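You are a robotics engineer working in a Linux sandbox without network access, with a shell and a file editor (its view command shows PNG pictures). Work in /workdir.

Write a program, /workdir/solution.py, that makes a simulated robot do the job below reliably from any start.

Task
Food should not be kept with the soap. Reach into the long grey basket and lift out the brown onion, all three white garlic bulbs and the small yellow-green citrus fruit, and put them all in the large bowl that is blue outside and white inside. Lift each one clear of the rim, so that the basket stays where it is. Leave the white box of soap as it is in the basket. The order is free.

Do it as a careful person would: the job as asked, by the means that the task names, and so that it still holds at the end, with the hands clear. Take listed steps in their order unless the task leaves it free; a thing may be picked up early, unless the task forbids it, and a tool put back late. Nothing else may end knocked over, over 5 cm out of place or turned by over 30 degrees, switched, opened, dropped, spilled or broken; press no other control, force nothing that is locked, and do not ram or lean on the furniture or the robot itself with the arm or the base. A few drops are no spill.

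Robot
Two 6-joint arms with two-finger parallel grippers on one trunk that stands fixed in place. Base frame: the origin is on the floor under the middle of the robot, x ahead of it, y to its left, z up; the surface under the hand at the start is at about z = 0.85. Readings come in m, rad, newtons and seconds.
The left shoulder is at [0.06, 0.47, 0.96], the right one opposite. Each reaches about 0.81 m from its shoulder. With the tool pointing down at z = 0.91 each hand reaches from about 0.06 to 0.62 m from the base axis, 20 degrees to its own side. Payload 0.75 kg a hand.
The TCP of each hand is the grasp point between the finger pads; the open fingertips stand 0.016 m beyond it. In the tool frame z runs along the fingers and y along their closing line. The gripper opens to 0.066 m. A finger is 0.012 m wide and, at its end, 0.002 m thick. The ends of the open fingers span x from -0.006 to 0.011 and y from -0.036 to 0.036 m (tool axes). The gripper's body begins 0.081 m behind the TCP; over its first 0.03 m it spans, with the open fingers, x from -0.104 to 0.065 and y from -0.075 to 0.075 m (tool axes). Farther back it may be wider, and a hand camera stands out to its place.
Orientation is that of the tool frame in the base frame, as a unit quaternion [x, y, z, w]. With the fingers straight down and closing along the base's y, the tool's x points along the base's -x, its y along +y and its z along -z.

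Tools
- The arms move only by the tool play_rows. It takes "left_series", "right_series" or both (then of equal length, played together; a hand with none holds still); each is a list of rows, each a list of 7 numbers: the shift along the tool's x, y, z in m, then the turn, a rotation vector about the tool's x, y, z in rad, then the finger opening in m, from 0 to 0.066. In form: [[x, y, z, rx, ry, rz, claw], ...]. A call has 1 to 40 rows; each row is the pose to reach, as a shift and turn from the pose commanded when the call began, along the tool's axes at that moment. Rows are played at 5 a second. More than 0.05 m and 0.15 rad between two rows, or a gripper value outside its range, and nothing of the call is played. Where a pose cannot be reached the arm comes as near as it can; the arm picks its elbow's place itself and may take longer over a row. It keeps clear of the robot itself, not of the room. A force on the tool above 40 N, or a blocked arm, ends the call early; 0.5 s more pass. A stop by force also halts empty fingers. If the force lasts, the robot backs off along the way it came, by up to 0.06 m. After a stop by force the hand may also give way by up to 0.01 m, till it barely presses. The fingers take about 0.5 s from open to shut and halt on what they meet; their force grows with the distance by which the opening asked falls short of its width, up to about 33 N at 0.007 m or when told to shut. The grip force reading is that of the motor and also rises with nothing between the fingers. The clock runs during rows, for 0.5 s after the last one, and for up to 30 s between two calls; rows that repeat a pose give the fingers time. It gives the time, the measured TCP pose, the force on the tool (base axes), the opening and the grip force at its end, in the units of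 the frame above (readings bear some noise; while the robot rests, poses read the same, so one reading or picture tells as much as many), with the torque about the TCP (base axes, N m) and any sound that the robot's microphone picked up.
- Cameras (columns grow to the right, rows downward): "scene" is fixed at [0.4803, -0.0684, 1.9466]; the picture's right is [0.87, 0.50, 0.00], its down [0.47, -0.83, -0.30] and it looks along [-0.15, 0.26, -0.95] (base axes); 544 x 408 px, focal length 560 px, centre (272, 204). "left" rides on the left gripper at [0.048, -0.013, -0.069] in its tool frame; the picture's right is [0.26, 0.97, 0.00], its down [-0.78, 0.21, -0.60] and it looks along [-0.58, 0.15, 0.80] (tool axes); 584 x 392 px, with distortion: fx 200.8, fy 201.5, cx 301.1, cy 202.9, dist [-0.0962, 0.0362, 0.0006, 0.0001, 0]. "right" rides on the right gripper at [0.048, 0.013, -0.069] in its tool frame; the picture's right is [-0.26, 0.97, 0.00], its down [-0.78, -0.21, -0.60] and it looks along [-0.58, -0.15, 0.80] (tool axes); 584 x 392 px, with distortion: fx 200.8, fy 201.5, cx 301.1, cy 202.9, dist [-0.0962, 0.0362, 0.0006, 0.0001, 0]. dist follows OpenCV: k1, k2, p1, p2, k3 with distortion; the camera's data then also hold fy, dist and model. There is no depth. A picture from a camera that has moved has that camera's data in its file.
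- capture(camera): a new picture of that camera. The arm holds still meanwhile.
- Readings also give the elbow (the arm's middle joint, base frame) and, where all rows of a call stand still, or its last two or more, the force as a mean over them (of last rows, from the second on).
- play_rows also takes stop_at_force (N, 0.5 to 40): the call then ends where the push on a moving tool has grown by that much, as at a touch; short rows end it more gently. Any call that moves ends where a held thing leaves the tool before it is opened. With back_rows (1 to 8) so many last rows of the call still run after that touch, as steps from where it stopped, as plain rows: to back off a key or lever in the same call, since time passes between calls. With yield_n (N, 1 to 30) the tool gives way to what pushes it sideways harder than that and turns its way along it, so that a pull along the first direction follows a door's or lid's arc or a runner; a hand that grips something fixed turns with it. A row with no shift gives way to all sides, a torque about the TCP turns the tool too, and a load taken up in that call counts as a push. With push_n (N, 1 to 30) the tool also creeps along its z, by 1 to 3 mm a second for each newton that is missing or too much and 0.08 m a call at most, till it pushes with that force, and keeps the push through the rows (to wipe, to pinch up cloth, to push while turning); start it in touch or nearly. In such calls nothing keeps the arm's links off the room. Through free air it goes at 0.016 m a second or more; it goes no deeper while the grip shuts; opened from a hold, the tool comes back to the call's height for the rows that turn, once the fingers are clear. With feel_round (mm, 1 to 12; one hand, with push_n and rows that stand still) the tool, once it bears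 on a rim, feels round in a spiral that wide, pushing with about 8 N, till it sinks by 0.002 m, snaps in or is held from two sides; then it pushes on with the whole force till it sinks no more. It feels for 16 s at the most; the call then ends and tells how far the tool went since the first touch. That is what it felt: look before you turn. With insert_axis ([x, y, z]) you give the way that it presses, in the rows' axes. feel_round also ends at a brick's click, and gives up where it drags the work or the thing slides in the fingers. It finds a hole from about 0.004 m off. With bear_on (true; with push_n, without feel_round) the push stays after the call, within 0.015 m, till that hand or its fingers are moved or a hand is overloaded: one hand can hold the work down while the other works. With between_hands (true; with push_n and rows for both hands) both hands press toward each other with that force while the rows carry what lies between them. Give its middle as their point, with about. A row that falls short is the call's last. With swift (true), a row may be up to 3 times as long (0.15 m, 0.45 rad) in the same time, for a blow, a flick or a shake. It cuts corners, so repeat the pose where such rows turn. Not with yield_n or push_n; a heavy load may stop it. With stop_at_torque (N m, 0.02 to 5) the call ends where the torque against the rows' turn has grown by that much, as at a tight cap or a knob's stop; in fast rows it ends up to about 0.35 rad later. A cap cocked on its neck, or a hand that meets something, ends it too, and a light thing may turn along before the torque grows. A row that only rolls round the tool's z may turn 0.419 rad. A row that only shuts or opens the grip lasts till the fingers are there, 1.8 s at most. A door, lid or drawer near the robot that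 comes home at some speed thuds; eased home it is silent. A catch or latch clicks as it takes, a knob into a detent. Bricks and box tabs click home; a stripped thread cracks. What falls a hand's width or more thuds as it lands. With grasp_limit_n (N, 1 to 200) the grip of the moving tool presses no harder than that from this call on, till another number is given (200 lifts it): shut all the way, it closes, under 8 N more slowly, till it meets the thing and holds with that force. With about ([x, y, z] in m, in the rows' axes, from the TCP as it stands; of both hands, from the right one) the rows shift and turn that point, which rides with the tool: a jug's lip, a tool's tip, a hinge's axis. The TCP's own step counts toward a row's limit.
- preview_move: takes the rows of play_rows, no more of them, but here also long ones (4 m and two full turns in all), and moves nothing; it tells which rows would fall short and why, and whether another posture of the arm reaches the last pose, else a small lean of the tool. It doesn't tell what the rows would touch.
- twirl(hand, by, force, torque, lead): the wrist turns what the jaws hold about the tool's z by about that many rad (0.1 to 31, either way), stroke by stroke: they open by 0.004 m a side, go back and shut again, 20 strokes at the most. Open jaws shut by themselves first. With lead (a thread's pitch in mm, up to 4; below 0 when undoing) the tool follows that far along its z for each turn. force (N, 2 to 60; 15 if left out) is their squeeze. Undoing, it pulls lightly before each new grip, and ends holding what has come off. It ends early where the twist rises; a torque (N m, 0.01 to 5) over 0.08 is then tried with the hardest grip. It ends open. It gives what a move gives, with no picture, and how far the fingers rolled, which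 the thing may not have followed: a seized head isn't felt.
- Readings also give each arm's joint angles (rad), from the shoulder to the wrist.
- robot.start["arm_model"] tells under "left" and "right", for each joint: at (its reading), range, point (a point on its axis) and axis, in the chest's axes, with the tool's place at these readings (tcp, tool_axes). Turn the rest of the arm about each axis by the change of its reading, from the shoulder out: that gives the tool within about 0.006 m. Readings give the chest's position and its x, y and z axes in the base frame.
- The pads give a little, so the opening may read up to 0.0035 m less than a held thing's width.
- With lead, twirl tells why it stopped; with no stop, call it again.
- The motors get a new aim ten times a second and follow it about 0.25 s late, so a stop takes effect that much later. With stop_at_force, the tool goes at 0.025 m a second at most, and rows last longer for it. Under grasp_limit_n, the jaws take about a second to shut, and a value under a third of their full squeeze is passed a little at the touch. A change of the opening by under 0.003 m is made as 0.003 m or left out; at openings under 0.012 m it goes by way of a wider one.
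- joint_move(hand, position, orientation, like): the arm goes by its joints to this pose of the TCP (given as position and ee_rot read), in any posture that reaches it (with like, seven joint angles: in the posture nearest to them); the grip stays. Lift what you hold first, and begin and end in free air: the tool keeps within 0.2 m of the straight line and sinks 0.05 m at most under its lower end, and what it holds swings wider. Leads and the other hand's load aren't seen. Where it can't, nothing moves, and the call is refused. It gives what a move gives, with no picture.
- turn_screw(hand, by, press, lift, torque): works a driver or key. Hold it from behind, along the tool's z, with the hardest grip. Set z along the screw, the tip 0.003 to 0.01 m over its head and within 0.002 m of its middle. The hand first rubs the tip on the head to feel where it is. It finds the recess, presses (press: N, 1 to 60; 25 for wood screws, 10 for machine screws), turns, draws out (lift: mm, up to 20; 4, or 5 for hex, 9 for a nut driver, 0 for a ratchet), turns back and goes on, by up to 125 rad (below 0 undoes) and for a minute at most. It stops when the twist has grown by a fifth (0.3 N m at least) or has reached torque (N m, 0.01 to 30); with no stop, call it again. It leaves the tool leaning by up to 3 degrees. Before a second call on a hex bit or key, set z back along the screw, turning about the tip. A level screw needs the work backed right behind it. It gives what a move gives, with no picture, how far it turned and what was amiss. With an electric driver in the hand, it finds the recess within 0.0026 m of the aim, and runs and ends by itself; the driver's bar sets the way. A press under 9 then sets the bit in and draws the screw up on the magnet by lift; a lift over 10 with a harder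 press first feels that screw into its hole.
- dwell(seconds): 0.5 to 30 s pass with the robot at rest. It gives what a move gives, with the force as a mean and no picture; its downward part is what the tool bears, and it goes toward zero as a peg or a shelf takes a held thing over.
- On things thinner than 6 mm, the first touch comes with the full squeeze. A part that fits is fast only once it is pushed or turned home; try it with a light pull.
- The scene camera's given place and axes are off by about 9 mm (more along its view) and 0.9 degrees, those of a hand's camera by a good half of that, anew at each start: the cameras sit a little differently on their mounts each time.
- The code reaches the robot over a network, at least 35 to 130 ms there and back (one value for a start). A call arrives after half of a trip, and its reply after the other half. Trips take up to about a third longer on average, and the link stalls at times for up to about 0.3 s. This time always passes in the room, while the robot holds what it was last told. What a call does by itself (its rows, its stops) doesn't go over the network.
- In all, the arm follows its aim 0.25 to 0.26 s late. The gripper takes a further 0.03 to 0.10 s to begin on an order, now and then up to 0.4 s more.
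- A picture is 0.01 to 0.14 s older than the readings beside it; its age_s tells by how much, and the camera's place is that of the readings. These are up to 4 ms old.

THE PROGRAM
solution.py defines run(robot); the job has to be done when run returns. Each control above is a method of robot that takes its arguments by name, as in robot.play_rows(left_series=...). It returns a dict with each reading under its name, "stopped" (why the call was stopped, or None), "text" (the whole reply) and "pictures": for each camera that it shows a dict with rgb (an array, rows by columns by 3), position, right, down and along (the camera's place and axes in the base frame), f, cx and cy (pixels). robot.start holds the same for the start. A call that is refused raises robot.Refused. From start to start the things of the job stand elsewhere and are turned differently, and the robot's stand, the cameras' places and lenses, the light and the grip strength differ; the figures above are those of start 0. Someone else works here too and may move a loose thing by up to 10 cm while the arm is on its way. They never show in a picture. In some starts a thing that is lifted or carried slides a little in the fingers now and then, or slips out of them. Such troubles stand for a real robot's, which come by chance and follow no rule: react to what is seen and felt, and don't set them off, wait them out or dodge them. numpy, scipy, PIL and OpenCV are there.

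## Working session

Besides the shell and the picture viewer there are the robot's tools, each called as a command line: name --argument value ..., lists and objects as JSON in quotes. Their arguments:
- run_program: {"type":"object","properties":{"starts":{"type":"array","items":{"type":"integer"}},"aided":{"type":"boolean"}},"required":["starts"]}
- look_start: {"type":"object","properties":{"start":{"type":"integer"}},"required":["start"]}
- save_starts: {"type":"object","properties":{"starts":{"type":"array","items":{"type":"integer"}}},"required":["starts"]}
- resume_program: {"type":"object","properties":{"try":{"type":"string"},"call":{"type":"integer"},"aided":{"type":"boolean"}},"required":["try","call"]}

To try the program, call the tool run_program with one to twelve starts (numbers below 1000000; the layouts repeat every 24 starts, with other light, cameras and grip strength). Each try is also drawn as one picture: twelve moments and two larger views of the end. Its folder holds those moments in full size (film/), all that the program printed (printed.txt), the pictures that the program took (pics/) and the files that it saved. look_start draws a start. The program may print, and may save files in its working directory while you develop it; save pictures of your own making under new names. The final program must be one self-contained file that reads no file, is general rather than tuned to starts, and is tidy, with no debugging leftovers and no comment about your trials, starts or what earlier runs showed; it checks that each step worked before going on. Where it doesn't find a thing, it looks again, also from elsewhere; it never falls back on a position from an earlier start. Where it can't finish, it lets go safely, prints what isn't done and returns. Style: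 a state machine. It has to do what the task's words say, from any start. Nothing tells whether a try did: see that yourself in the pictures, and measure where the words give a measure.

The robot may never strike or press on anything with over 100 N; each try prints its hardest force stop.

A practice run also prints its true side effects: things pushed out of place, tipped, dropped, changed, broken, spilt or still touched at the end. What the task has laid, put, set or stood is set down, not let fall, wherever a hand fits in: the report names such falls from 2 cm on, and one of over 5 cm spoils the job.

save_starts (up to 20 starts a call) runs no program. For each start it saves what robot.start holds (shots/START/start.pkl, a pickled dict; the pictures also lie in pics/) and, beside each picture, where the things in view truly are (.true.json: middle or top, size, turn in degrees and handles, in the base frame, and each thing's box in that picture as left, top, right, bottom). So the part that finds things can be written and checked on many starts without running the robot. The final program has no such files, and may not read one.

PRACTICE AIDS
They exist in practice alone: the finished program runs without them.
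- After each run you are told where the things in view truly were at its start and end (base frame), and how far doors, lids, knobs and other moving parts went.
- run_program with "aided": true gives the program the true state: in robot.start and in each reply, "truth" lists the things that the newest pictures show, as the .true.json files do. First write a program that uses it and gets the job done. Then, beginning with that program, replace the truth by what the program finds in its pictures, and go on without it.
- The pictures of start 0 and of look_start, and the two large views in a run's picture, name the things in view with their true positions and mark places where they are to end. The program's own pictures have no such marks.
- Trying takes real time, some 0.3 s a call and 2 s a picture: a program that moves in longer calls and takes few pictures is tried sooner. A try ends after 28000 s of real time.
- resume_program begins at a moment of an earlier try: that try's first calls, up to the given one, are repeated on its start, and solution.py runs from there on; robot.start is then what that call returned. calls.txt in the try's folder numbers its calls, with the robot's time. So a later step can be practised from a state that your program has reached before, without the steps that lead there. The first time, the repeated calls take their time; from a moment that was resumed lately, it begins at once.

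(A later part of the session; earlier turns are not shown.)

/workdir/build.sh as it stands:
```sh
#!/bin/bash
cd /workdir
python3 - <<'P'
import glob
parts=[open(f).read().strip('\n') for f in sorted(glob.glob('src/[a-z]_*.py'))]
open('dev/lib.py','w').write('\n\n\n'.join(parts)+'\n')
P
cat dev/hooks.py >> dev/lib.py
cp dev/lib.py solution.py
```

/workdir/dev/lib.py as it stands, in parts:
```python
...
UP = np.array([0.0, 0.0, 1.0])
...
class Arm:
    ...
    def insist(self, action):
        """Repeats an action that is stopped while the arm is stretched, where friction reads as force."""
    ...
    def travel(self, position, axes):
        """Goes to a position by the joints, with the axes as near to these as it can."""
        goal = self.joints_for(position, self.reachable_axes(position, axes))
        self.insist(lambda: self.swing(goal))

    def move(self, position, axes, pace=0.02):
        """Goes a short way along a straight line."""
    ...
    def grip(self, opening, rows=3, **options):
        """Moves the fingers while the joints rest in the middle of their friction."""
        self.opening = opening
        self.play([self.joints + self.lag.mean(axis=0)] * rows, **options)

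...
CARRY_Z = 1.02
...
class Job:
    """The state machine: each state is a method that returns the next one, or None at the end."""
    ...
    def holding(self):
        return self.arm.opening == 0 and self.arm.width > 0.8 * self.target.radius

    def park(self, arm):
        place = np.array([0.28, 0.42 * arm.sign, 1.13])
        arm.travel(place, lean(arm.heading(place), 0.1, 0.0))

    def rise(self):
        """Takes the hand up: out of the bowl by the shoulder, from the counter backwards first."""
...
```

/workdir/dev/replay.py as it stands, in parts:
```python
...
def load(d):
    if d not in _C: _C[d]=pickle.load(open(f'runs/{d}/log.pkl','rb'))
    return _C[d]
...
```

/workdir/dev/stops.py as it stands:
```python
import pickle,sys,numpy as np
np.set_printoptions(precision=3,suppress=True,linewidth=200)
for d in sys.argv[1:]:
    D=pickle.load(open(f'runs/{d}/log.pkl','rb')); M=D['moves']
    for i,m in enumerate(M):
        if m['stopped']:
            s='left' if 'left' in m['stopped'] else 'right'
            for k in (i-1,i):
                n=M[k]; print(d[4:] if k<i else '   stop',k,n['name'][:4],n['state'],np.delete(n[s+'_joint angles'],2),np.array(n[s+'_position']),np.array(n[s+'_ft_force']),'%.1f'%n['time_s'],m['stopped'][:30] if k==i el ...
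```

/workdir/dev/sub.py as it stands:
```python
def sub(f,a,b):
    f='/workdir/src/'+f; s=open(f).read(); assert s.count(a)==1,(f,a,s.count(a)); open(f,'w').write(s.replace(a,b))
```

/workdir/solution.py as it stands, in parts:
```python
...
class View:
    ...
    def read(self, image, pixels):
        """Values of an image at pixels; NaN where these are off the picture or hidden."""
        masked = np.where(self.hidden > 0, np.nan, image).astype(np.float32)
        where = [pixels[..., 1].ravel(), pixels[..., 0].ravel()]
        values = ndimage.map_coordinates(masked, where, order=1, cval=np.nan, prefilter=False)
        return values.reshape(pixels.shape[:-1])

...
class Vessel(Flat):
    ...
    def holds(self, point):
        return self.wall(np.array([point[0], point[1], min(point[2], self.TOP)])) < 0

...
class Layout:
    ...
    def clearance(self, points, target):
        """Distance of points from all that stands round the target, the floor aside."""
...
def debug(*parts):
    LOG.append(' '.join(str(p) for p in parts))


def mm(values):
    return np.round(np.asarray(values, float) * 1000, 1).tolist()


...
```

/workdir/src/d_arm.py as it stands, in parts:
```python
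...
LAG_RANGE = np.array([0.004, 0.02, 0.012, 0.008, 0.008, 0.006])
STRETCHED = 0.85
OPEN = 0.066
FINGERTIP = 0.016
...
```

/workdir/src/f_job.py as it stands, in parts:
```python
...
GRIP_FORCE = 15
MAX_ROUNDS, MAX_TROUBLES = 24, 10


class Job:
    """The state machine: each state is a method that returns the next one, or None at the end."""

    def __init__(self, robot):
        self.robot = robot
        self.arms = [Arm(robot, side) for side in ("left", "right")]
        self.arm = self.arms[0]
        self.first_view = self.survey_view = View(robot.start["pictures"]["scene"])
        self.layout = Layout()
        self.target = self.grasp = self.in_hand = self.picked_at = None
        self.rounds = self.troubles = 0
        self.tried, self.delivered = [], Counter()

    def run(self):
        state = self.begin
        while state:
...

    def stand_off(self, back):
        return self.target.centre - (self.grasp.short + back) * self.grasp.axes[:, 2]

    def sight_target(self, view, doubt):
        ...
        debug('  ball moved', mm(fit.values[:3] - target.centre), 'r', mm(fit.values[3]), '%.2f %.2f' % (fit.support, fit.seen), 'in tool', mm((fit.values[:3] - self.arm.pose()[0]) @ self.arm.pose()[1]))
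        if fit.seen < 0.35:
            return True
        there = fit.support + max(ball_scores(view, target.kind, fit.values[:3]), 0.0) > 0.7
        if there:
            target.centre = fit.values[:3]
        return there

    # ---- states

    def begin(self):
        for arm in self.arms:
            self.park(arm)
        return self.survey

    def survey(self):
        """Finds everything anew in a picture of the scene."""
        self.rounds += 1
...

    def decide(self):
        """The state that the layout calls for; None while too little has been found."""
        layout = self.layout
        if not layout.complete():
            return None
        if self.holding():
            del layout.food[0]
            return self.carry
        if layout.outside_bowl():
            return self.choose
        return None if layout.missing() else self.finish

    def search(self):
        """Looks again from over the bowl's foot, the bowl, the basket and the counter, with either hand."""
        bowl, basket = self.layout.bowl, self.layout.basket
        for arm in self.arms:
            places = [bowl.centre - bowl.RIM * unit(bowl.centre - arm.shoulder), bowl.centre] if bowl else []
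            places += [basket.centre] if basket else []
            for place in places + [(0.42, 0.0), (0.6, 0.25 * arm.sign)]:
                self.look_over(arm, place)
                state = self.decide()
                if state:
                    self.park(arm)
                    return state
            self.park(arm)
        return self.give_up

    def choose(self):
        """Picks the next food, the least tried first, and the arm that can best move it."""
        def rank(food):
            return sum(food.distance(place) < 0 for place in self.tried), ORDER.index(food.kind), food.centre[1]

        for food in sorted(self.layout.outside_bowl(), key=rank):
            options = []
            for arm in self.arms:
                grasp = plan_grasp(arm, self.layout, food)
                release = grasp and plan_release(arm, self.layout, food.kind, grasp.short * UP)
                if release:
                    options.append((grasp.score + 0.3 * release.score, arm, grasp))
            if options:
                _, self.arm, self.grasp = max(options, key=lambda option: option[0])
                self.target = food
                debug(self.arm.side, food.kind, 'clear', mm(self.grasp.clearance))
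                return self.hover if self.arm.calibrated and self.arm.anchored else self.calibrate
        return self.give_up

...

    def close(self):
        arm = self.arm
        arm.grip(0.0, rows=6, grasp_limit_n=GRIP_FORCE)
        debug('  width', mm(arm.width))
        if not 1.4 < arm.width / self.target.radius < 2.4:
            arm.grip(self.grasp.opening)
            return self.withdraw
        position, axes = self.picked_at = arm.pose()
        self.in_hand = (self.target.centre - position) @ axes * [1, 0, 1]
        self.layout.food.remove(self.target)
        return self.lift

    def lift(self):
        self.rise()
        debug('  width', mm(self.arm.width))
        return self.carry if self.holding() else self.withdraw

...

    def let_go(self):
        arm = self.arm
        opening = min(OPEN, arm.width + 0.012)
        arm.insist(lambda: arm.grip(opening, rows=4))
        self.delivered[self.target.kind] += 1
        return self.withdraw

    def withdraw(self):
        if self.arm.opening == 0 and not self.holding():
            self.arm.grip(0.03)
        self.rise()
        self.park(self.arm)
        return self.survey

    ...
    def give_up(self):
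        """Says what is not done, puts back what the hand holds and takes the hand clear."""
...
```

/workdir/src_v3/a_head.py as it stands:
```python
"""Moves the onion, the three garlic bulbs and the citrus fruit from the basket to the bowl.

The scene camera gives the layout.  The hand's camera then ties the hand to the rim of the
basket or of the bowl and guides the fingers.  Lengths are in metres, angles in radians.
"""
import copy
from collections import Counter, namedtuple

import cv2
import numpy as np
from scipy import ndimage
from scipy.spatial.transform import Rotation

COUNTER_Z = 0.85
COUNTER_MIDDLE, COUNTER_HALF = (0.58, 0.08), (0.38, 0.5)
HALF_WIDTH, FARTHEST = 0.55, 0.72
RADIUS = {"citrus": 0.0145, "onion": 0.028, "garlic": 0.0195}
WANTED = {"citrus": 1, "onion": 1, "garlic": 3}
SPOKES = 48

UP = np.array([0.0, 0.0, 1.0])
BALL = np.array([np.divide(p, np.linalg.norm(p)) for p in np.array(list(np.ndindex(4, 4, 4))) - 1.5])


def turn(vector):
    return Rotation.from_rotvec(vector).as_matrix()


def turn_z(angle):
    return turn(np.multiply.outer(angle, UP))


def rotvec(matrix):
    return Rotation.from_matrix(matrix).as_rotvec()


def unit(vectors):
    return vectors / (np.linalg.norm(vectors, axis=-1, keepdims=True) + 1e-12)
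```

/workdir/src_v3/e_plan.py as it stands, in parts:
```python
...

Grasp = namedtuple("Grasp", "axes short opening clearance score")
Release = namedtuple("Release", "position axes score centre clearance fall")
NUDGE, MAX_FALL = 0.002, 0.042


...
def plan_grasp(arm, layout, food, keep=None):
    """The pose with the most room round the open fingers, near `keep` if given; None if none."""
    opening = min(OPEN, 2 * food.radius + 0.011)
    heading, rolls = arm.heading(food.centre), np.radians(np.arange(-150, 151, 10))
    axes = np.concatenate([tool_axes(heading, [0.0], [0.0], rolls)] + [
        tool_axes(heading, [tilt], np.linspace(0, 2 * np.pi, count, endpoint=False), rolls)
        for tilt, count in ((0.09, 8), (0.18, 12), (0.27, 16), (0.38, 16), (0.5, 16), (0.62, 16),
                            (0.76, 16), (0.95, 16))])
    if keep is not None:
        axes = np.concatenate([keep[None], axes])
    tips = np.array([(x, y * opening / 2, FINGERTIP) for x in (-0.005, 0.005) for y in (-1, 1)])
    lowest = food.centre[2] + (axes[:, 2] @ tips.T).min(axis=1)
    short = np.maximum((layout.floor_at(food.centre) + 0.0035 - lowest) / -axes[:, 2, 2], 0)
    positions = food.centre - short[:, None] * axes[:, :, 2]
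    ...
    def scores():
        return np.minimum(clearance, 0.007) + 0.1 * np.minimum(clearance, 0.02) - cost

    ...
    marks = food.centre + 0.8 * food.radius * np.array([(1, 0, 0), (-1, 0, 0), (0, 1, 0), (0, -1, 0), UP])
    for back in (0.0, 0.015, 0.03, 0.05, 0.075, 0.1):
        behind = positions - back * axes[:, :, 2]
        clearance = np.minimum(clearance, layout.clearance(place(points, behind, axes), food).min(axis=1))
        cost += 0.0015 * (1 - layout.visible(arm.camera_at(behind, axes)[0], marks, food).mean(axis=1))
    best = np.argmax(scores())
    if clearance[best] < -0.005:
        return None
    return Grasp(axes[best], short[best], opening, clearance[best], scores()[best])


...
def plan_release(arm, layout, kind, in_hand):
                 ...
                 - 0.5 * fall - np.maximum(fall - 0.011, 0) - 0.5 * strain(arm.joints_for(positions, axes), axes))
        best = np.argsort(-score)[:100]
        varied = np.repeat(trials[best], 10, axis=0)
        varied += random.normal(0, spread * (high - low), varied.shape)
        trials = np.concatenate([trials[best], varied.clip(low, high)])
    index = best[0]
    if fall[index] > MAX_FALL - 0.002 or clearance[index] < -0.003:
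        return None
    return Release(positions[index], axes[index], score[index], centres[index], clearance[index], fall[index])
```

```bash
cd /workdir && python3 dev/brief.py 034 | cut -c1-150; python3 dev/stops.py 034_start1037 034_start1030 | grep "   stop" | cut -c1-120
```

```text
034_start1002 
  Rc cal.91 a.94/13 a.81/7 m-2,-1,1 m-1,-1,-1 m-0,-2,0 w27 a.00/8 c4 f10 t51 at-1,0,-0,27 
  Lg cal.97 a.96/12 a.68/6 m-3,2,-0 m-2,1,-0 m0,1,-1 w38 a.86/5 c6 f10 t52 at-0,-2,2,37 
  Lg a.73/3 m-0,1,0 m-0,1,0 m-2,1,1 w41 a.88/3 c4 f11 t53 at3,-1,16,40 at3,-1,16,40 
  Lg a.71/5 m-2,1,-14 m0,-1,1 m-1,0,3 w39 a.83/5 c3 f20 t55 at3,3,-0,35 
  Ro a.92/5 m1,1,2 m-0,1,2 w55 a.98/5 c3 f14 t50 at0,-2,2,54 FINISH
034_start1004 
  Rc cal.82 a.93/28 a.74/11 m-0,-0,6 m1,1,0 m-1,-1,-1 w27 a.83/9 c8 f3 t44 at-1,-1,-2,27 
  Lg cal.90 a.93/25 a.82/11 m-3,-1,-1 m-1,0,1 m-0,0,-1 w38 a.93/9 c9 f1 t42 at0,1,-2,38 
  Lg a.65/6 m-1,0,-0 m-1,-0,0 m-2,1,3 w40 a.94/6 c8 f2 t37 at1,1,0,40 
  Lg a.91/4 m1,1,-5 m1,1,-3 m-0,0,1 w41 a.93/3 c6 f2 t32 at1,1,3,40 
  Ro a.94/3 m-0,0,-1 m-2,0,1 w54 a.80/3 c7 f10 t58 at-1,1,1,54 FINISH
034_start1011 
  Lc cal.96 a.95/34 a.83/2 m-1,-1,1 m1,2,6 m1,-0,-1 w27 a.91/2 c10 f1 t30 at0,-2,-0,27 
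  Lg a.79/1 m2,-0,-2 m-0,-1,1 m1,0,0 w40 a.94/1 c9 f1 t23 at-1,0,1,39 
  Lg a.68/3 m1,2,2 m1,2,0 m-2,-1,1 w40 a.93/3 c8 f5 t44 at-1,0,-1,38 
  Lg a.87/4 m0,-0,-4 m0,-1,0 m-2,-1,1 w41 a.95/5 c6 f1 t22 at0,2,2,41 
  Lo a.85/4 m2,-1,1 m1,-0,5 w56 a.91/4 c8 f5 t13 at2,-2,4,56 FINISH
034_start1017 
  Lc cal.93 a.96/7 a.81/2 m0,-1,0 m0,-2,-1 m0,-0,0 w27 a.91/7 c7 f1 t51 at-0,0,-2,27 
  Lg a.86/8 m0,-2,-1 m0,-1,2 m2,-1,-0 w39 a.89/8 c6 f3 t47 at1,-0,5,39 
  Lg a.78/6 m1,-1,-0 m0,-0,2 m-0,-1,2 w40 a.89/6 c4 f12 t47 at-1,0,-3,40 
  Lg a.87/4 m0,1,0 m1,0,-0 m-2,-0,-0 w41 a.91/4 c3 f16 t40 at-2,0,-6,41 
  Lo a.81/6 m0,-2,-4 m0,-2,2 w55 a.89/6 c9 f25 t64 at-1,0,1,55 FINISH
034_start1030 
  Rc cal.81 a.99/10 a.85/6 m2,-1,6 m1,-1,2 m-1,1,-2 w27 a.98/9 c3 f21 t56 at2,0,2,27 
  Lg cal.92 a.97/17 a.85/4 m-0,0,-2 m-2,2,-1 m0,-0,1 w39 a.87/4 c6 f8 t52 at-1,-1,6,39 at-1,-0,-3,39 INSIST 
  Lg a.69/3 m2,1,1 m2,1,1 m-2,2,1 w41 a.99/2 c3 f7 t47 at-1,2,-1,41 
  Lg a.95/3 m3,-3,-12 m1,0,0 m0,0,-4 w40 a.87/3 c3 f12 t46 at3,1,-2,40 INSIST INSIST 
  Ro a.97/5 m0,0,-0 m-1,3,3 m-1,-0,1 w54 a.98/6 c6 f21 t59 at-1,2,4,54 at-0,1,-2,54 FINISH
034_start1037 
  Lc cal.89 a.98/12 a.80/6 m-1,1,1 m-1,0,1 m-2,-0,0 w28 a.00/8 c5 f1 t46 at-0,1,-0,27 INSIST INSIST INSIST 
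  Lg a.85/7 m2,2,-2 m-1,-2,-0 m1,-1,0 w40 a.94/7 c6 f3 t44 at-2,-1,-2,40 
  Lg a.79/4 m0,1,1 m-0,-1,2 m0,0,1 w40 a.92/3 c3 f4 t41 at-2,1,1,40 INSIST 
  Lg a.90/4 m1,1,-1 m1,1,1 m-1,-0,-0 w41 a.91/3 c3 f6 t39 at-1,1,-4,40 
  Lo a.85/7 m-1,-5,-16 m-1,1,-0 m1,-1,0 w55 a.98/6 c3 f15 t43 at2,-2,8,55 at1,-1,1,55 INSIST INSIST SEARCH a.98/4 FINISH
034_start1076 
  Lc cal.96 a.88/12 a.82/3 m1,-1,2 m-1,0,1 m1,0,-0 w28 a.84/4 c9 f1 t43 at-0,0,-1,28 
  Lg a.86/3 m1,0,2 m-0,-1,-0 m1,0,1 w40 a.81/3 c8 f2 t33 at-1,1,-2,40 
  Lg a.79/2 m0,0,2 m2,-0,1 m0,-1,0 w40 a.84/1 c5 f3 t35 at-2,0,-1,40 
  Lg a.86/4 m1,-1,-6 m1,0,-5 m-0,-0,1 w41 a.78/4 c8 f8 t54 at-0,-2,3,41 
  Ro cal.99 a.92/12 a.91/4 m0,-0,-1 m-1,0,-0 w54 a.81/2 c8 f8 t52 at1,-2,-1,54 FINISH
   stop 20 play withdraw [0.517 1.091 0.529 0.009 0.686 0.157] [0.704 0.102 0.897] [-11.5   7.    1.8] 44.2 stopped in r
   stop 21 play withdraw [0.517 0.965 0.529 0.009 0.648 0.155] [0.71  0.1   0.998] [0.1 0.1 4.1] 46.0 stopped in row 6 (
   stop 22 play withdraw [0.517 0.935 0.536 0.009 0.628 0.155] [0.71  0.1   1.019] [-25.6  14.2  -4.8] 47.5 stopped in r
   stop 55 play withdraw [ 0.531  1.03   0.55  -0.18   0.796  0.079] [0.699 0.125 0.919] [-14.8   9.2  -0.5] 118.1 stopp
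   stop 90 play withdraw [ 0.574  1.018  0.555 -0.531  0.913  0.433] [0.698 0.152 0.929] [-3.9  4.   2.8] 192.8 stopped 
   stop 91 play withdraw [ 0.574  0.998  0.571 -0.536  0.901  0.449] [0.698 0.152 0.938] [-30.1  19.   -3.5] 194.0 stopp
   stop 41 play withdraw [ 0.648  1.093  0.52   0.098  0.541 -0.075] [0.66  0.003 0.923] [-28.5  21.3  -0.6] 85.6 stoppe
   stop 74 play withdraw [ 0.667  1.037  0.585 -0.035  0.628  0.058] [0.647 0.013 0.922] [-13.1  10.7  -0.4] 153.1 stopp
   stop 76 join withdraw [ 0.667  0.899  0.546 -0.04   0.613  0.063] [0.649 0.013 1.044] [-24.3  18.9  -6.7] 155.7 stopp
```

```bash
cd /workdir && grep -n "release\|  at\|look" runs/034_start1002/debug.txt | sed -n 24,46p | cut -c1-160; python3 - <<'P'
import pickle,numpy as np
np.set_printoptions(precision=3,suppress=True,linewidth=200)
D=pickle.load(open('runs/034_start1002/log.pkl','rb'))
for i,m in enumerate(D['moves']):
    if m['state'] in('set_down','let_go') and 50<i<85: print(i,m['name'][:4],m['state'],np.delete(m['left_joint angles'],2),np.array(m['left_position']),m['left_ft_force'],m['left_grip_width'],[l for l in m['text'].split('\n') if ':' in l and not l.startswith(('left','right','chest','time'))])
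P
```

```text
87:  at [-0.1, -1.5, 2.1] 36.9 
91:  [look 20]
100:  [look 21]
105:  [look 22]
108:  [look 23]
111:  [look 24]
119:  [look 25]
122:  release [32.9, 2.1, -60.5] clear 3.6 fall 11.0 tilt 53
123:  [look 26]
125:  [look 27]
126:  at [2.6, -0.6, 16.1] 40.5 
127:  [look 28]
128:  at [3.2, -1.0, 16.2] 40.5 
132:  [look 29]
141:  [look 30]
146:  [look 31]
149:  [look 32]
152:  [look 33]
160:  [look 34]
163:  release [55.0, 29.9, -51.5] clear 3.1 fall 20.0 tilt 55
164:  [look 35]
166:  [look 36]
167:  at [3.0, 2.8, -0.5] 34.8 
52 join set_down [ 0.691  0.958  0.506 -0.169  0.606  0.138] [0.652 0.004 1.021] [-22.5, 20.8, -3.5] 0.0405 []
53 play set_down [ 0.695  1.07   0.543 -0.182  0.611  0.152] [0.65  0.006 0.921] [5.6, -3.8, 4.3] 0.0405 []
54 play set_down [ 0.691  1.093  0.55  -0.18   0.6    0.152] [0.65  0.007 0.901] [-14.9, 12.7, 8.5] 0.0405 []
55 play set_down [ 0.691  1.096  0.546 -0.182  0.597  0.157] [0.651 0.008 0.901] [-18.1, 16.3, 11.4] 0.0405 []
56 play let_go [ 0.688  1.098  0.539 -0.183  0.604  0.157] [0.652 0.009 0.901] [-3.3, 4.4, 1.5] 0.0525 []
69 join set_down [ 0.696  0.974  0.48  -0.463  0.688  0.182] [0.669 0.036 1.019] [-23.4, 20.5, -2.4] 0.0348 []
70 play set_down [ 0.7    1.07   0.524 -0.492  0.703  0.201] [0.667 0.039 0.928] [5.2, -3.5, 5.0] 0.0348 []
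71 play set_down [ 0.689  1.115  0.51  -0.471  0.691  0.183] [0.67  0.042 0.9  ] [-21.9, 21.3, 2.6] 0.0348 []
72 play let_go [ 0.689  1.119  0.503 -0.471  0.695  0.182] [0.67  0.042 0.902] [16.0, -14.0, 1.7] 0.0465 []
84 join set_down [ 0.199 -0.45   1.735  0.028  1.749 -0.035] [0.287 0.418 1.142] [3.7, -0.8, 1.9] 0.0468 []
```

```bash
cd /workdir && cat > dev/final.py <<'P'
import glob,re
parts=[open(f).read().strip('\n') for f in sorted(glob.glob('/workdir/src/[a-z]_*.py'))]
text='\n\n\n'.join(parts)+'\n'
lines=[l for l in text.split('\n') if not l.lstrip().startswith('debug(')]
open('/workdir/solution.py','w').write('\n'.join(lines))
P
python3 dev/final.py; wc solution.py; awk 'length>110{print FILENAME": "FNR": "length}' solution.py | wc -l; awk 'length>116{print FNR": "$0}' solution.py; python3 -m pyflakes solution.py 2>&1 | head; python3 - <<'P'
import re,ast,collections
s=open('/workdir/solution.py').read(); t=ast.parse(s)
c=collections.Counter(re.findall(r'[A-Za-z_]\w*',s))
names=set()
for n in ast.walk(t):
    if isinstance(n,(ast.FunctionDef,ast.ClassDef)): names.add(n.name)
    if isinstance(n,ast.Name) and isinstance(n.ctx,ast.Store): names.add(n.id)
    if isinstance(n,ast.Attribute) and isinstance(n.ctx,ast.Store): names.add(n.attr)
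    if isinstance(n,ast.arg): names.add(n.arg)
print([n for n in names if c[n]<2])
for f in ast.walk(t):
    if isinstance(f,ast.FunctionDef):
        st={n.id for n in ast.walk(f) if isinstance(n,ast.Name) and isinstance(n.ctx,ast.Store)}|{a.arg for a in f.args.args}
        ld={n.id for n in ast.walk(f) if isinstance(n,ast.Name) and isinstance(n.ctx,ast.Load)}
        if st-ld-{'_','self'}: print(f.name,st-ld)
P
grep -n "\.clearance\b\|release\.\|grasp\.\|\.rounds\|RIM" solution.py | cut -c1-140
```

```text
 1219  6539 57857 solution.py
11
626:         links = [np.r_[start + 0.06 * BALL, end + 0.06 * BALL] for start, end in ((self.shoulder, elbow), (elbow, wrist))]
python3.13: No module named pyflakes
[]
296:    TOP, FLOOR, RIM = 0.949, 0.858, 0.1245
297:    SHAPE, YAWS = rounded_box(RIM, RIM, RIM, 0.005), (0.0,)
403:        return np.all(self.clearance(rays, target) > np.minimum(0.25 * ranges - 0.002, 0.004), axis=-1)
856:    clearance = layout.clearance(place(points, positions, axes), food).min(axis=1)
869:        clearance = np.minimum(clearance, layout.clearance(place(points, behind, axes), food).min(axis=1))
912:        room = inside.clearance(place(points, positions, axes), Food(kind, bowl.centre))
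946:        self.rounds = self.troubles = 0
1022:        return self.target.centre - (self.grasp.short + back) * self.grasp.axes[:, 2]
1044:        self.rounds += 1
1045:        if self.rounds > MAX_ROUNDS:
1068:            places = [bowl.centre - bowl.RIM * unit(bowl.centre - arm.shoulder), bowl.centre] if bowl else []
1088:                release = grasp and plan_release(arm, self.layout, food.kind, grasp.short * UP)
1090:                    options.append((grasp.score + 0.3 * release.score, arm, grasp))
1108:        return self.hover if anchored and (arm.calibrated or self.rounds > 8) else self.withdraw
1111:        """Looks at the target from a hand's breadth away and settles the grasp."""
1115:        arm.travel(np.r_[above[:2], CARRY_Z + 0.01], self.grasp.axes)
1116:        arm.opening = self.grasp.opening
1117:        arm.insist(lambda: arm.move(above, arm.reachable_axes(above, self.grasp.axes)))
1123:        self.grasp = plan_grasp(arm, layout, target, keep=self.grasp.axes)
1128:        arm, target, axes = self.arm, self.target, self.grasp.axes
1129:        above = target.radius + 0.019 - self.grasp.short
1147:            arm.grip(self.grasp.opening)
1173:        goal = arm.joints_for(release.position, release.axes)
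1177:        arm.ease(arm.raised(goal, release.position[2] + 0.03))
1180:            fall = release.fall + arm.pose()[0][2] - release.position[2]
1181:            if fall < max(release.fall + 0.003, 0.012):
1213:            arm.grip(self.grasp.opening)
```

```bash
cd /workdir && python3 - <<'P'
import sys,re; sys.path.insert(0,'dev')
from sub import sub
sub('a_head.py',"""COUNTER_Z = 0.85
COUNTER_MIDDLE, COUNTER_HALF = (0.58, 0.08), (0.38, 0.5)
HALF_WIDTH, FARTHEST = 0.55, 0.72
RADIUS = {"citrus": 0.0145, "onion": 0.028, "garlic": 0.0195}
WANTED = {"citrus": 1, "onion": 1, "garlic": 3}
SPOKES = 48
""","""COUNTER_Z = 0.85
COUNTER_MIDDLE, COUNTER_HALF = (0.58, 0.08), (0.38, 0.5)  # the part of the counter that is searched
HALF_WIDTH, FARTHEST = 0.55, 0.72  # how far aside and ahead a hand may pick
RADIUS = {"citrus": 0.0145, "onion": 0.028, "garlic": 0.0195}
WANTED = {"citrus": 1, "onion": 1, "garlic": 3}
SPOKES = 48  # points on the outline of a piece of food
""")
sub('d_arm.py',"""        links = [np.r_[start + 0.06 * BALL, end + 0.06 * BALL] for start, end in ((self.shoulder, elbow), (elbow, wrist))]
""","""        links = [np.r_[start + 0.06 * BALL, end + 0.06 * BALL]
                 for start, end in ((self.shoulder, elbow), (elbow, wrist))]
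""")
sub('d_arm.py',"STRETCHED = 0.85\n","STRETCHED = 0.85  # the elbow's angle below which the arm counts as stretched\n")
sub('e_plan.py','''Grasp = namedtuple("Grasp", "axes short opening clearance score")
Release = namedtuple("Release", "position axes score centre clearance fall")
NUDGE, MAX_FALL = 0.002, 0.042
''','''NUDGE = 0.002  # how far food in the bowl may be pushed aside
MAX_FALL = 0.042  # no food is let go higher than this over the bowl's floor

Grasp = namedtuple("Grasp", "axes short opening score")
Release = namedtuple("Release", "position axes fall score")
''')
sub('e_plan.py',"Grasp(axes[best], short[best], opening, clearance[best], scores()[best])","Grasp(axes[best], short[best], opening, scores()[best])")
sub('e_plan.py',"    return Release(positions[index], axes[index], score[index], centres[index], clearance[index], fall[index])",
"    debug('  release', mm(centres[index] - bowl.centre), 'clear', mm(clearance[index]), 'fall', mm(fall[index]), 'tilt', round(np.degrees(np.arccos(-axes[index][2, 2]))))\n    return Release(positions[index], axes[index], fall[index], score[index])")
s=open('src/e_plan.py').read(); s=re.sub(r'\bplace\(points','posed(points',s); open('src/e_plan.py','w').write(s)
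sub('e_plan.py','''    """The pose with the most room round the open fingers, near `keep` if given; None if none."""
''','''    """The pose with the most room round the open fingers, near `keep` if given; None if none.

    The tool stops `short` of the food's centre where its fingertips would touch the floor.
    """
''')
s=open('src/f_job.py').read()
s=re.sub(r"        debug\('  release'.*\n","",s)
s=s.replace("debug(self.arm.side, food.kind, 'clear', mm(self.grasp.clearance))","debug(self.arm.side, food.kind)")
s=re.sub(r"        debug\('  clear'.*\n","",s)
open('src/f_job.py','w').write(s)
sub('f_job.py',"MAX_ROUNDS, MAX_TROUBLES = 24, 10\n","CALIBRATION_ROUNDS, MAX_ROUNDS, MAX_TROUBLES = 8, 24, 10\n")
sub('f_job.py',"""        return self.hover if anchored and (arm.calibrated or self.rounds > 8) else self.withdraw
""","""        ready = anchored and (arm.calibrated or self.rounds > CALIBRATION_ROUNDS)
        return self.hover if ready else self.withdraw
""")
sub('f_job.py','''    """The state machine: each state is a method that returns the next one, or None at the end."""
''','''    """The state machine: each state is a method that returns the next one, or None at the end.

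    A round is survey (search), choose (calibrate), hover, descend, close, lift, carry, set_down,
    let_go and withdraw.  A state whose check fails goes straight to withdraw, and so to a new
    survey.  The job ends in finish or in give_up.
    """
''')
sub('f_job.py','''    def begin(self):
''','''    def begin(self):
        """Takes both arms out of the scene camera's way."""
''')
sub('f_job.py','''    def close(self):
''','''    def close(self):
        """Grips the target; the opening has to match its size."""
''')
sub('f_job.py','''    def lift(self):
''','''    def lift(self):
        """Lifts the food clear of the rim; it has to be still in the fingers."""
''')
sub('f_job.py','''    def let_go(self):
''','''    def let_go(self):
        """Opens the fingers a little; the next survey shows where the food lies."""
''')
sub('f_job.py','''    def withdraw(self):
''','''    def withdraw(self):
        """Takes the hand up and out of the way, with whatever it holds."""
''')
sub('f_job.py','''    def stand_off(self, back):
''','''    def stand_off(self, back):
        """The tool's position so far back from the grasp, along the fingers."""
''')
# decide is a helper, not a state
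s=open('src/f_job.py').read()
a=s.index("    def decide(self):"); b=s.index("    def search(self):")
d=s[a:b]; s=s[:a]+s[b:]; s=s.replace("    # ---- states\n",d+"    # ---- states\n")
open('src/f_job.py','w').write(s)
P
python3 dev/final.py; sed -n '/^# -* planning/,$p' solution.py
```

```text
# ---------------------------------------------------------------- planning

NUDGE = 0.002  # how far food in the bowl may be pushed aside
MAX_FALL = 0.042  # no food is let go higher than this over the bowl's floor

Grasp = namedtuple("Grasp", "axes short opening score")
Release = namedtuple("Release", "position axes fall score")


def tool_axes(heading, tilts, azimuths, rolls):
    """Tool axes for all these tilts, towards all these azimuths from the heading, and rolls."""
    tilt, azimuth, roll = (part.ravel() for part in np.meshgrid(tilts, azimuths, rolls))
    return lean(heading + azimuth, tilt, roll - azimuth)


def posed(points, positions, axes):
    """Points of the tool frame for each of many poses of the tool."""
    return positions[:, None] + points @ np.swapaxes(axes, 1, 2)


def strain(joints, axes):
    """What speaks against a posture, in the measure of clearance: tilt, a bent wrist, a stretched arm."""
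    return (0.004 * np.arccos(-axes[:, 2, 2].clip(-1, 1)) + 0.0004 * np.abs(joints[:, 5])
            + 0.001 * np.abs(joints[:, 3]) + 0.004 * ramp(-joints[:, 2], -STRETCHED, -0.4))


def plan_grasp(arm, layout, food, keep=None):
    """The pose with the most room round the open fingers, near `keep` if given; None if none.

    The tool stops `short` of the food's centre where its fingertips would touch the floor.
    """
    opening = min(OPEN, 2 * food.radius + 0.011)
    heading, rolls = arm.heading(food.centre), np.radians(np.arange(-150, 151, 10))
    axes = np.concatenate([tool_axes(heading, [0.0], [0.0], rolls)] + [
        tool_axes(heading, [tilt], np.linspace(0, 2 * np.pi, count, endpoint=False), rolls)
        for tilt, count in ((0.09, 8), (0.18, 12), (0.27, 16), (0.38, 16), (0.5, 16), (0.62, 16),
                            (0.76, 16), (0.95, 16))])
    if keep is not None:
        axes = np.concatenate([keep[None], axes])
    tips = np.array([(x, y * opening / 2, FINGERTIP) for x in (-0.005, 0.005) for y in (-1, 1)])
    lowest = food.centre[2] + (axes[:, 2] @ tips.T).min(axis=1)
    short = np.maximum((layout.floor_at(food.centre) + 0.0035 - lowest) / -axes[:, 2, 2], 0)
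    positions = food.centre - short[:, None] * axes[:, :, 2]
    usable = short < 0.0105
    for shift in (0 * UP, 0.04 * UP, -0.055 * axes[:, :, 2]):
        usable &= arm.reaches(positions + shift, axes, spare=0.06)
    if not usable.any():
        return None
    axes, short, positions = axes[usable], short[usable], positions[usable]
    points = hand_points(opening, arm.sign)
    clearance = layout.clearance(posed(points, positions, axes), food).min(axis=1)
    cost = 0.3 * short + strain(arm.joints_for(positions, axes), axes)
    if keep is not None:
        cost += 0.003 * np.minimum(np.linalg.norm(rotvec(keep.T @ axes), axis=1), 1.0)

    def scores():
        return np.minimum(clearance, 0.007) + 0.1 * np.minimum(clearance, 0.02) - cost

    best = np.argsort(-scores())[:150]
    axes, short, positions, clearance, cost = (part[best] for part in (axes, short, positions, clearance, cost))
    marks = food.centre + 0.8 * food.radius * np.array([(1, 0, 0), (-1, 0, 0), (0, 1, 0), (0, -1, 0), UP])
    for back in (0.0, 0.015, 0.03, 0.05, 0.075, 0.1):
        behind = positions - back * axes[:, :, 2]
        clearance = np.minimum(clearance, layout.clearance(posed(points, behind, axes), food).min(axis=1))
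        cost += 0.0015 * (1 - layout.visible(arm.camera_at(behind, axes)[0], marks, food).mean(axis=1))
    best = np.argmax(scores())
    if clearance[best] < -0.005:
        return None
    return Grasp(axes[best], short[best], opening, scores()[best])


def lowest_places(layout, centres, radius):
    """Heights at which a ball over these places would touch the bowl or nudge the food in it."""
    heights = layout.bowl.resting(centres, radius)[:, 2]
    for other in layout.food:
        apart = np.linalg.norm(centres[:, :2] - other.centre[:2], axis=1)
        touch = radius + other.radius - NUDGE
        over = other.centre[2] + np.sqrt(np.maximum(touch ** 2 - apart ** 2, 0))
        heights = np.where(apart < touch, np.maximum(heights, over), heights)
    return heights


def plan_release(arm, layout, kind, in_hand):
    """A low, free place in the bowl that the hand can bring the food to; None if there is none.

    Each trial is a place, a height over what lies there, and a tilt, azimuth and roll of the tool.
    The best of many random trials are varied again, less each time.
    """
    bowl, radius = layout.bowl, RADIUS[kind]
    heading = arm.heading(bowl.centre)
    inside = Layout(layout.basket, bowl, layout.soap,
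                    [Food(food.kind, food.centre, food.radius - NUDGE) for food in layout.food])
    points = hand_points(min(OPEN, 2 * radius + 0.009), arm.sign)
    allowance = 0.004 * ramp(points[:, 2], -0.01, FINGERTIP)
    low, high = np.array([(-0.055, -0.055, 0.001, 0.0, -0.6, -1.2), (0.055, 0.055, 0.035, 1.2, 0.6, 1.2)])
    random = np.random.default_rng(0)
    trials = random.uniform(low, high, (8000, 6))
    for spread in np.geomspace(0.15, 0.01, 12):
        centres = bowl.centre + trials[:, :3]
        centres[:, 2] = lowest_places(layout, centres, radius) + trials[:, 2]
        axes = lean(heading + trials[:, 4], trials[:, 3], trials[:, 5])
        positions = centres - axes @ in_hand
        usable = arm.reaches(positions, axes, spare=0.02) & (np.abs(axes[:, 2, 1]) < 0.45)
        if not usable.any():
            return None
        trials, centres, axes, positions = (part[usable] for part in (trials, centres, axes, positions))
        room = inside.clearance(posed(points, positions, axes), Food(kind, bowl.centre))
        clearance = (room + allowance).min(axis=1)
        fall = centres[:, 2] - bowl.FLOOR - radius
        score = (0.6 * np.minimum(clearance - 0.009, 0) + 4.0 * np.minimum(clearance - 0.003, 0)
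                 - 0.5 * fall - np.maximum(fall - 0.011, 0) - 0.5 * strain(arm.joints_for(positions, axes), axes))
        best = np.argsort(-score)[:100]
        varied = np.repeat(trials[best], 10, axis=0)
        varied += random.normal(0, spread * (high - low), varied.shape)
        trials = np.concatenate([trials[best], varied.clip(low, high)])
    index = best[0]
    if fall[index] > MAX_FALL - 0.002 or clearance[index] < -0.003:
        return None
    return Release(positions[index], axes[index], fall[index], score[index])


# ---------------------------------------------------------------- the job

ORDER = ("citrus", "garlic", "onion")
CARRY_Z = 1.02
HOVER = 0.1
GRIP_FORCE = 15
CALIBRATION_ROUNDS, MAX_ROUNDS, MAX_TROUBLES = 8, 24, 10


class Job:
    """The state machine: each state is a method that returns the next one, or None at the end.

    A round is survey (search), choose (calibrate), hover, descend, close, lift, carry, set_down,
    let_go and withdraw.  A state whose check fails goes straight to withdraw, and so to a new
    survey.  The job ends in finish or in give_up.
    """

    def __init__(self, robot):
        self.robot = robot
        self.arms = [Arm(robot, side) for side in ("left", "right")]
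        self.first_view = self.survey_view = View(robot.start["pictures"]["scene"])
        self.layout = Layout()
        self.target = self.grasp = self.in_hand = self.picked_at = None
        self.rounds = self.troubles = 0
        self.tried, self.delivered = [], Counter()

    def run(self):
        state = self.begin
        while state:
            try:
                state = state()
            except (Blocked, self.robot.Refused) as trouble:
                print(f"{state.__name__}: {trouble}")
                self.troubles += 1
                if state == self.give_up:
                    return
                state = self.withdraw if self.troubles < MAX_TROUBLES else self.give_up

    # ---- helpers

    def scene(self):
        return self.without_arms(View(self.robot.capture(camera="scene")["pictures"]["scene"]))

    def take_in(self, view):
        perceive(self.layout, view, self.first_view, self.delivered)

    def without_arms(self, view):
        return view.hiding(*(solid for arm in self.arms for solid in arm.solids()))

    def has_moved(self, flat):
        """Whether a new picture of the scene shows the thing elsewhere than the survey did."""
        (old, before), (new, after) = (flat.fitted(view, flat.pose)
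                                       for view in (self.without_arms(self.survey_view), self.scene()))
        return after.support < 0.6 * before.support or np.linalg.norm(new.centre - old.centre) > 0.005

    def holding(self):
        return self.arm.opening == 0 and self.arm.width > 0.8 * self.target.radius

    def park(self, arm):
        place = np.array([0.28, 0.42 * arm.sign, 1.13])
        arm.travel(place, lean(arm.heading(place), 0.1, 0.0))

    def rise(self):
        """Takes the hand up: out of the bowl by the shoulder, from the counter backwards first."""
        arm, layout = self.arm, self.layout
        position, axes = arm.pose()
        if position[2] > CARRY_Z - 0.02:
            return
        if layout.bowl.holds(position):
            arm.insist(lambda: arm.ease(arm.raised(arm.joints, CARRY_Z), pace=0.035))
            return
        if position[2] < Basket.TOP and not layout.basket.holds(position):
            position -= 0.08 * axes[:, 2]
            arm.insist(lambda: arm.move(position, arm.reachable_axes(position, axes), pace=0.015))
        elbow = min(arm.joints[2] - 0.02, STRETCHED)
        for height in [*np.arange(position[2] + 0.035, Bowl.TOP + 0.02, 0.035), CARRY_Z]:
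            position[2] = height
            arm.insist(lambda: arm.move(position, arm.reachable_axes(position, axes, elbow), pace=0.015))

    def go_over_bowl(self):
        arm, bowl = self.arm, self.layout.bowl
        heading = arm.heading(bowl.centre)
        place = np.r_[bowl.centre[:2], CARRY_Z] - 0.09 * turn_z(heading)[:, 0]
        arm.travel(place, lean(heading, 0.3, 0.0))

    def look_over(self, arm, place):
        """Adds to the layout what the hand's camera and the scene camera show with the hand near a place."""
        heading = arm.heading(place)
        position = np.r_[place[:2], 1.08] - 0.1 * turn_z(heading)[:, 0]
        if not 0.2 < np.linalg.norm(position - arm.shoulder) < 0.68 or position[1] * arm.sign < -0.15:
            return
        arm.travel(position, lean(heading, 0.25, 0.0))
        self.take_in(self.scene())
        view, known = arm.look(), self.layout.flats()
        if known:
            arm.anchor(view, lambda placed: [flat.outline(placed) for flat in known])
        self.take_in(arm.sight(view))

    def stand_off(self, back):
        """The tool's position so far back from the grasp, along the fingers."""
        return self.target.centre - (self.grasp.short + back) * self.grasp.axes[:, 2]

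    def sight_target(self, view, doubt):
        """Updates the target from a view; False if the view shows that it is not there."""
        target = self.target
        fit = target.fit(view, doubt, 0.002, self.layout.shown(view, target))
        if fit.seen < 0.35:
            return True
        there = fit.support + max(ball_scores(view, target.kind, fit.values[:3]), 0.0) > 0.7
        if there:
            target.centre = fit.values[:3]
        return there

    def decide(self):
        """The state that the layout calls for; None while too little has been found."""
        layout = self.layout
        if not layout.complete():
            return None
        if self.holding():
            del layout.food[0]
            return self.carry
        if layout.outside_bowl():
            return self.choose
        return None if layout.missing() else self.finish

    # ---- states

    def begin(self):
        """Takes both arms out of the scene camera's way."""
        for arm in self.arms:
            self.park(arm)
        return self.survey

    def survey(self):
        """Finds everything anew in a picture of the scene."""
        self.rounds += 1
        if self.rounds > MAX_ROUNDS:
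            return self.give_up
        self.layout = Layout(food=[Food(self.target.kind, self.arm.pose()[0])] if self.holding() else [])
        self.survey_view = self.scene()
        self.take_in(self.survey_view)
        return self.decide() or self.search

    def search(self):
        """Looks again from over the bowl's foot, the bowl, the basket and the counter, with either hand."""
        bowl, basket = self.layout.bowl, self.layout.basket
        for arm in self.arms:
            places = [bowl.centre - bowl.RIM * unit(bowl.centre - arm.shoulder), bowl.centre] if bowl else []
            places += [basket.centre] if basket else []
            for place in places + [(0.42, 0.0), (0.6, 0.25 * arm.sign)]:
                self.look_over(arm, place)
                state = self.decide()
                if state:
                    self.park(arm)
                    return state
            self.park(arm)
        return self.give_up

    def choose(self):
        """Picks the next food, the least tried first, and the arm that can best move it."""
        def rank(food):
            return sum(food.distance(place) < 0 for place in self.tried), ORDER.index(food.kind), food.centre[1]

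        for food in sorted(self.layout.outside_bowl(), key=rank):
            options = []
            for arm in self.arms:
                grasp = plan_grasp(arm, self.layout, food)
                release = grasp and plan_release(arm, self.layout, food.kind, grasp.short * UP)
                if release:
                    options.append((grasp.score + 0.3 * release.score, arm, grasp))
            if options:
                _, self.arm, self.grasp = max(options, key=lambda option: option[0])
                self.target = food
                return self.hover if self.arm.calibrated and self.arm.anchored else self.calibrate
        return self.give_up

    def calibrate(self):
        """Finds the camera's place on the hand, and the hand's place in the scene, over the bowl."""
        arm, bowl = self.arm, self.layout.bowl
        heading = arm.heading(bowl.centre)
        arm.grip(OPEN)
        self.go_over_bowl()
        if not arm.calibrated:
            arm.travel(bowl.centre + turn_z(heading) @ [-0.1, 0.0, 0.055], lean(heading, 0.44, 0.0))
            arm.calibrate()
            self.go_over_bowl()
        anchored = arm.anchor(arm.look(), lambda view: [bowl.outline(view)])
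        ready = anchored and (arm.calibrated or self.rounds > CALIBRATION_ROUNDS)
        return self.hover if ready else self.withdraw

    def hover(self):
        """Looks at the target from a hand's breadth away and settles the grasp."""
        arm, layout, target = self.arm, self.layout, self.target
        self.tried.append(target.centre)
        above = self.stand_off(HOVER)
        arm.travel(np.r_[above[:2], CARRY_Z + 0.01], self.grasp.axes)
        arm.opening = self.grasp.opening
        arm.insist(lambda: arm.move(above, arm.reachable_axes(above, self.grasp.axes)))
        view = arm.look()
        if not arm.anchor(view, layout.landmarks(arm.sight(view), target.centre)):
            return self.withdraw
        if not self.sight_target(arm.sight(view), 0.004):
            return self.withdraw
        self.grasp = plan_grasp(arm, layout, target, keep=self.grasp.axes)
        return self.descend if self.grasp else self.withdraw

    def descend(self):
        """Brings the open fingers round the target in stages, looking after each."""
        arm, target, axes = self.arm, self.target, self.grasp.axes
        above = target.radius + 0.019 - self.grasp.short
        for back in (0.055, above, 0.0) if above < 0.04 else (above + 0.003, 0.0):
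            for _ in range(3):
                arm.insist(lambda: arm.move(self.stand_off(back), axes, pace=0.012))
                if not self.sight_target(arm.look(), 0.003):
                    return self.withdraw
                miss = (self.stand_off(back) - arm.pose()[0]) @ axes
                if back > 0.05 or np.linalg.norm(miss * [0.6, 1.0, 0.0 if back else 0.5]) < 0.0035:
                    break
                arm.move(self.stand_off(back + 0.025), axes)
            else:
                return self.withdraw
        return self.close

    def close(self):
        """Grips the target; the opening has to match its size."""
        arm = self.arm
        arm.grip(0.0, rows=6, grasp_limit_n=GRIP_FORCE)
        if not 1.4 < arm.width / self.target.radius < 2.4:
            arm.grip(self.grasp.opening)
            return self.withdraw
        position, axes = self.picked_at = arm.pose()
        self.in_hand = (self.target.centre - position) @ axes * [1, 0, 1]
        self.layout.food.remove(self.target)
        return self.lift

    def lift(self):
        """Lifts the food clear of the rim; it has to be still in the fingers."""
        self.rise()
        return self.carry if self.holding() else self.withdraw

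    def carry(self):
        """Takes the food over the bowl and ties the hand to the bowl's rim."""
        arm, bowl = self.arm, self.layout.bowl
        self.go_over_bowl()
        view = arm.look(self.in_hand + 1.3 * self.target.radius * BALL)
        if not self.holding() or not arm.anchor(view, lambda placed: [bowl.outline(placed)]):
            return self.withdraw
        return self.set_down

    def set_down(self):
        """Lowers the food to a free place in the bowl."""
        arm, bowl = self.arm, self.layout.bowl
        release = plan_release(arm, self.layout, self.target.kind, self.in_hand)
        if not release:
            return self.give_up
        goal = arm.joints_for(release.position, release.axes)
        arm.swing(arm.raised(goal, CARRY_Z))
        if self.has_moved(bowl):
            return self.withdraw
        arm.ease(arm.raised(goal, release.position[2] + 0.03))
        for _ in range(2):
            arm.ease(goal, pace=0.01)
            fall = release.fall + arm.pose()[0][2] - release.position[2]
            if fall < max(release.fall + 0.003, 0.012):
                break
        return self.let_go if fall < MAX_FALL else self.withdraw

    def let_go(self):
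        """Opens the fingers a little; the next survey shows where the food lies."""
        arm = self.arm
        opening = min(OPEN, arm.width + 0.012)
        arm.insist(lambda: arm.grip(opening, rows=4))
        self.delivered[self.target.kind] += 1
        return self.withdraw

    def withdraw(self):
        """Takes the hand up and out of the way, with whatever it holds."""
        if self.arm.opening == 0 and not self.holding():
            self.arm.grip(0.03)
        self.rise()
        self.park(self.arm)
        return self.survey

    def finish(self):
        print("Done: the onion, the three garlic bulbs and the citrus fruit are in the bowl.")

    def give_up(self):
        """Says what is not done, puts back what the hand holds and takes the hand clear."""
        arm, layout = self.arm, self.layout
        done = Counter(food.kind for food in layout.food if layout.bowl and layout.bowl.holds(food.centre))
        print("Not done; not seen in the bowl:", ", ".join((Counter(WANTED) - done).elements()))
        if self.holding():
            position, axes = self.picked_at
            self.rise()
            arm.travel(np.r_[position[:2], CARRY_Z], axes)
            for height in (0.04, 0.002):
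                arm.move(position + height * UP, axes, pace=0.012)
            arm.grip(self.grasp.opening)
        self.rise()
        self.park(arm)


def run(robot):
    Job(robot).run()
```

```bash
cd /workdir && python3 - <<'P'
import sys,re; sys.path.insert(0,'dev')
from sub import sub
sub('f_job.py',"""        if not release:
            return self.give_up
""","""        if not release:
            return self.put_back
""")
sub('f_job.py',"""        if self.holding():
            position, axes = self.picked_at
            self.rise()
            arm.travel(np.r_[position[:2], CARRY_Z], axes)
            for height in (0.04, 0.002):
                arm.move(position + height * UP, axes, pace=0.012)
            arm.grip(self.grasp.opening)
        self.rise()
        self.park(arm)
""","""        if self.holding():
            self.put_back()
        self.withdraw()
""")
sub('f_job.py',"""        arm, layout = self.arm, self.layout
        done = Counter(""","""        layout = self.layout
        done = Counter(""")
sub('f_job.py','''    def withdraw(self):
''','''    def put_back(self):
        """Sets the food down again where it was picked."""
        arm, (position, axes) = self.arm, self.picked_at
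        self.rise()
        arm.travel(np.r_[position[:2], CARRY_Z], axes)
        for height in (0.04, 0.002):
            arm.insist(lambda: arm.move(position + height * UP, axes, pace=0.012))
        arm.grip(self.grasp.opening)
        return self.withdraw

    def withdraw(self):
''')
P
./build.sh; cat > dev/x_back.py <<'P'


_set_down, _n = Job.set_down, [0]
def set_down(self):
    _n[0] += 1
    if _n[0] in (1, 3, 6): return self.put_back
    if _n[0] == 8: return self.give_up
    return _set_down(self)
Job.set_down = set_down
P
cat dev/lib.py dev/x_back.py > solution.py
```

```text
(no output)
```

run_program --starts '[3,15]' --aided true

```text
start 3: the program ran to its end; ended at 294 s after 235 calls; force stops 0; side effects: none; picture: runs/035_start3/film.png
truly, at the start (base frame, m): onion middle [0.356, 0.003, 0.88], turned -93.0 degrees; serving bowl top [0.589, 0.067, 0.858], turned 97.0 degrees; garlic bulb middle [0.329, 0.23, 0.869], turned 1.0 degrees; garlic bulb middle [0.321, 0.159, 0.87], turned -92.0 degrees; garlic bulb middle [0.38, 0.188, 0.871], turned -40.0 degrees; calamansi middle [0.372, 0.07, 0.867], turned -90.0 degrees; grey basket middle [0.35, 0.1, 0.885], turned -90.0 degrees; laundry soap box middle [0.315, 0.06, 0.884], turned -90.0 degrees; serving bowl middle [0.589, 0.067, 0.9], turned 97.0 degrees
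truly, at the end (base frame, m): onion middle [0.554, 0.073, 0.885], turned 87.0 degrees; serving bowl top [0.589, 0.067, 0.858], turned 97.0 degrees; garlic bulb middle [0.574, 0.026, 0.873], turned -79.0 degrees; garlic bulb middle [0.603, 0.074, 0.874], turned -115.0 degrees; garlic bulb middle [0.629, 0.044, 0.877], turned -71.0 degrees; calamansi middle [0.367, 0.064, 0.867], turned -98.0 degrees; grey basket middle [0.35, 0.1, 0.885], turned -90.0 degrees
truly, parts that move: right pan cupboard door turns from 0 (shut) to 90 (open) degrees: 0 at the start, 0 to 0 on the way, 0 at the end; left pan cupboard door turns from 0 (shut) to 90 (open) degrees: 0 at the start, 0 to 0 on the way, 0 at the end
Not done; not seen in the bowl: citrus

start 15: the program ran to its end; ended at 287 s after 236 calls; force stops 1, the hardest at 40 N; side effects: none; picture: runs/035_start15/film.png
truly, at the start (base frame, m): onion middle [0.484, 0.003, 0.88], turned -93.0 degrees; serving bowl top [0.719, 0.167, 0.858], turned -91.0 degrees; garlic bulb middle [0.457, 0.23, 0.869], turned 1.0 degrees; garlic bulb middle [0.449, 0.159, 0.87], turned -92.0 degrees; garlic bulb middle [0.508, 0.188, 0.871], turned -40.0 degrees; calamansi middle [0.5, 0.07, 0.867], turned -90.0 degrees; grey basket middle [0.478, 0.1, 0.885], turned -90.0 degrees; laundry soap box middle [0.443, 0.06, 0.884], turned -90.0 degrees
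truly, at the end (base frame, m): onion middle [0.714, 0.133, 0.886], turned -49.0 degrees; serving bowl top [0.719, 0.167, 0.858], turned -91.0 degrees; garlic bulb middle [0.754, 0.183, 0.873], turned -135.0 degrees; garlic bulb middle [0.756, 0.145, 0.875], turned -86.0 degrees; garlic bulb middle [0.724, 0.209, 0.877], turned -57.0 degrees; calamansi middle [0.496, 0.064, 0.867], turned -100.0 degrees; grey basket middle [0.478, 0.1, 0.885], turned -90.0 degrees
truly, parts that move: food waste caddy lid turns from 0 (shut) to 108 (open) degrees: -0 at the start, -0 to -0 on the way, -0 at the end; food waste caddy handle turns from -94 (shut) to 94 (open) degrees: -94 at the start, -94 to -94 on the way, -94 at the end; right pan cupboard door turns from 0 (shut) to 90 (open) degrees: 0 at the start, 0 to 0 on the way, 0 at the end; left pan cupboard door turns from 0 (shut) to 90 (open) degrees: 0 at the start, 0 to 0 on the way, 0 at the end
Not done; not seen in the bowl: citrus
```

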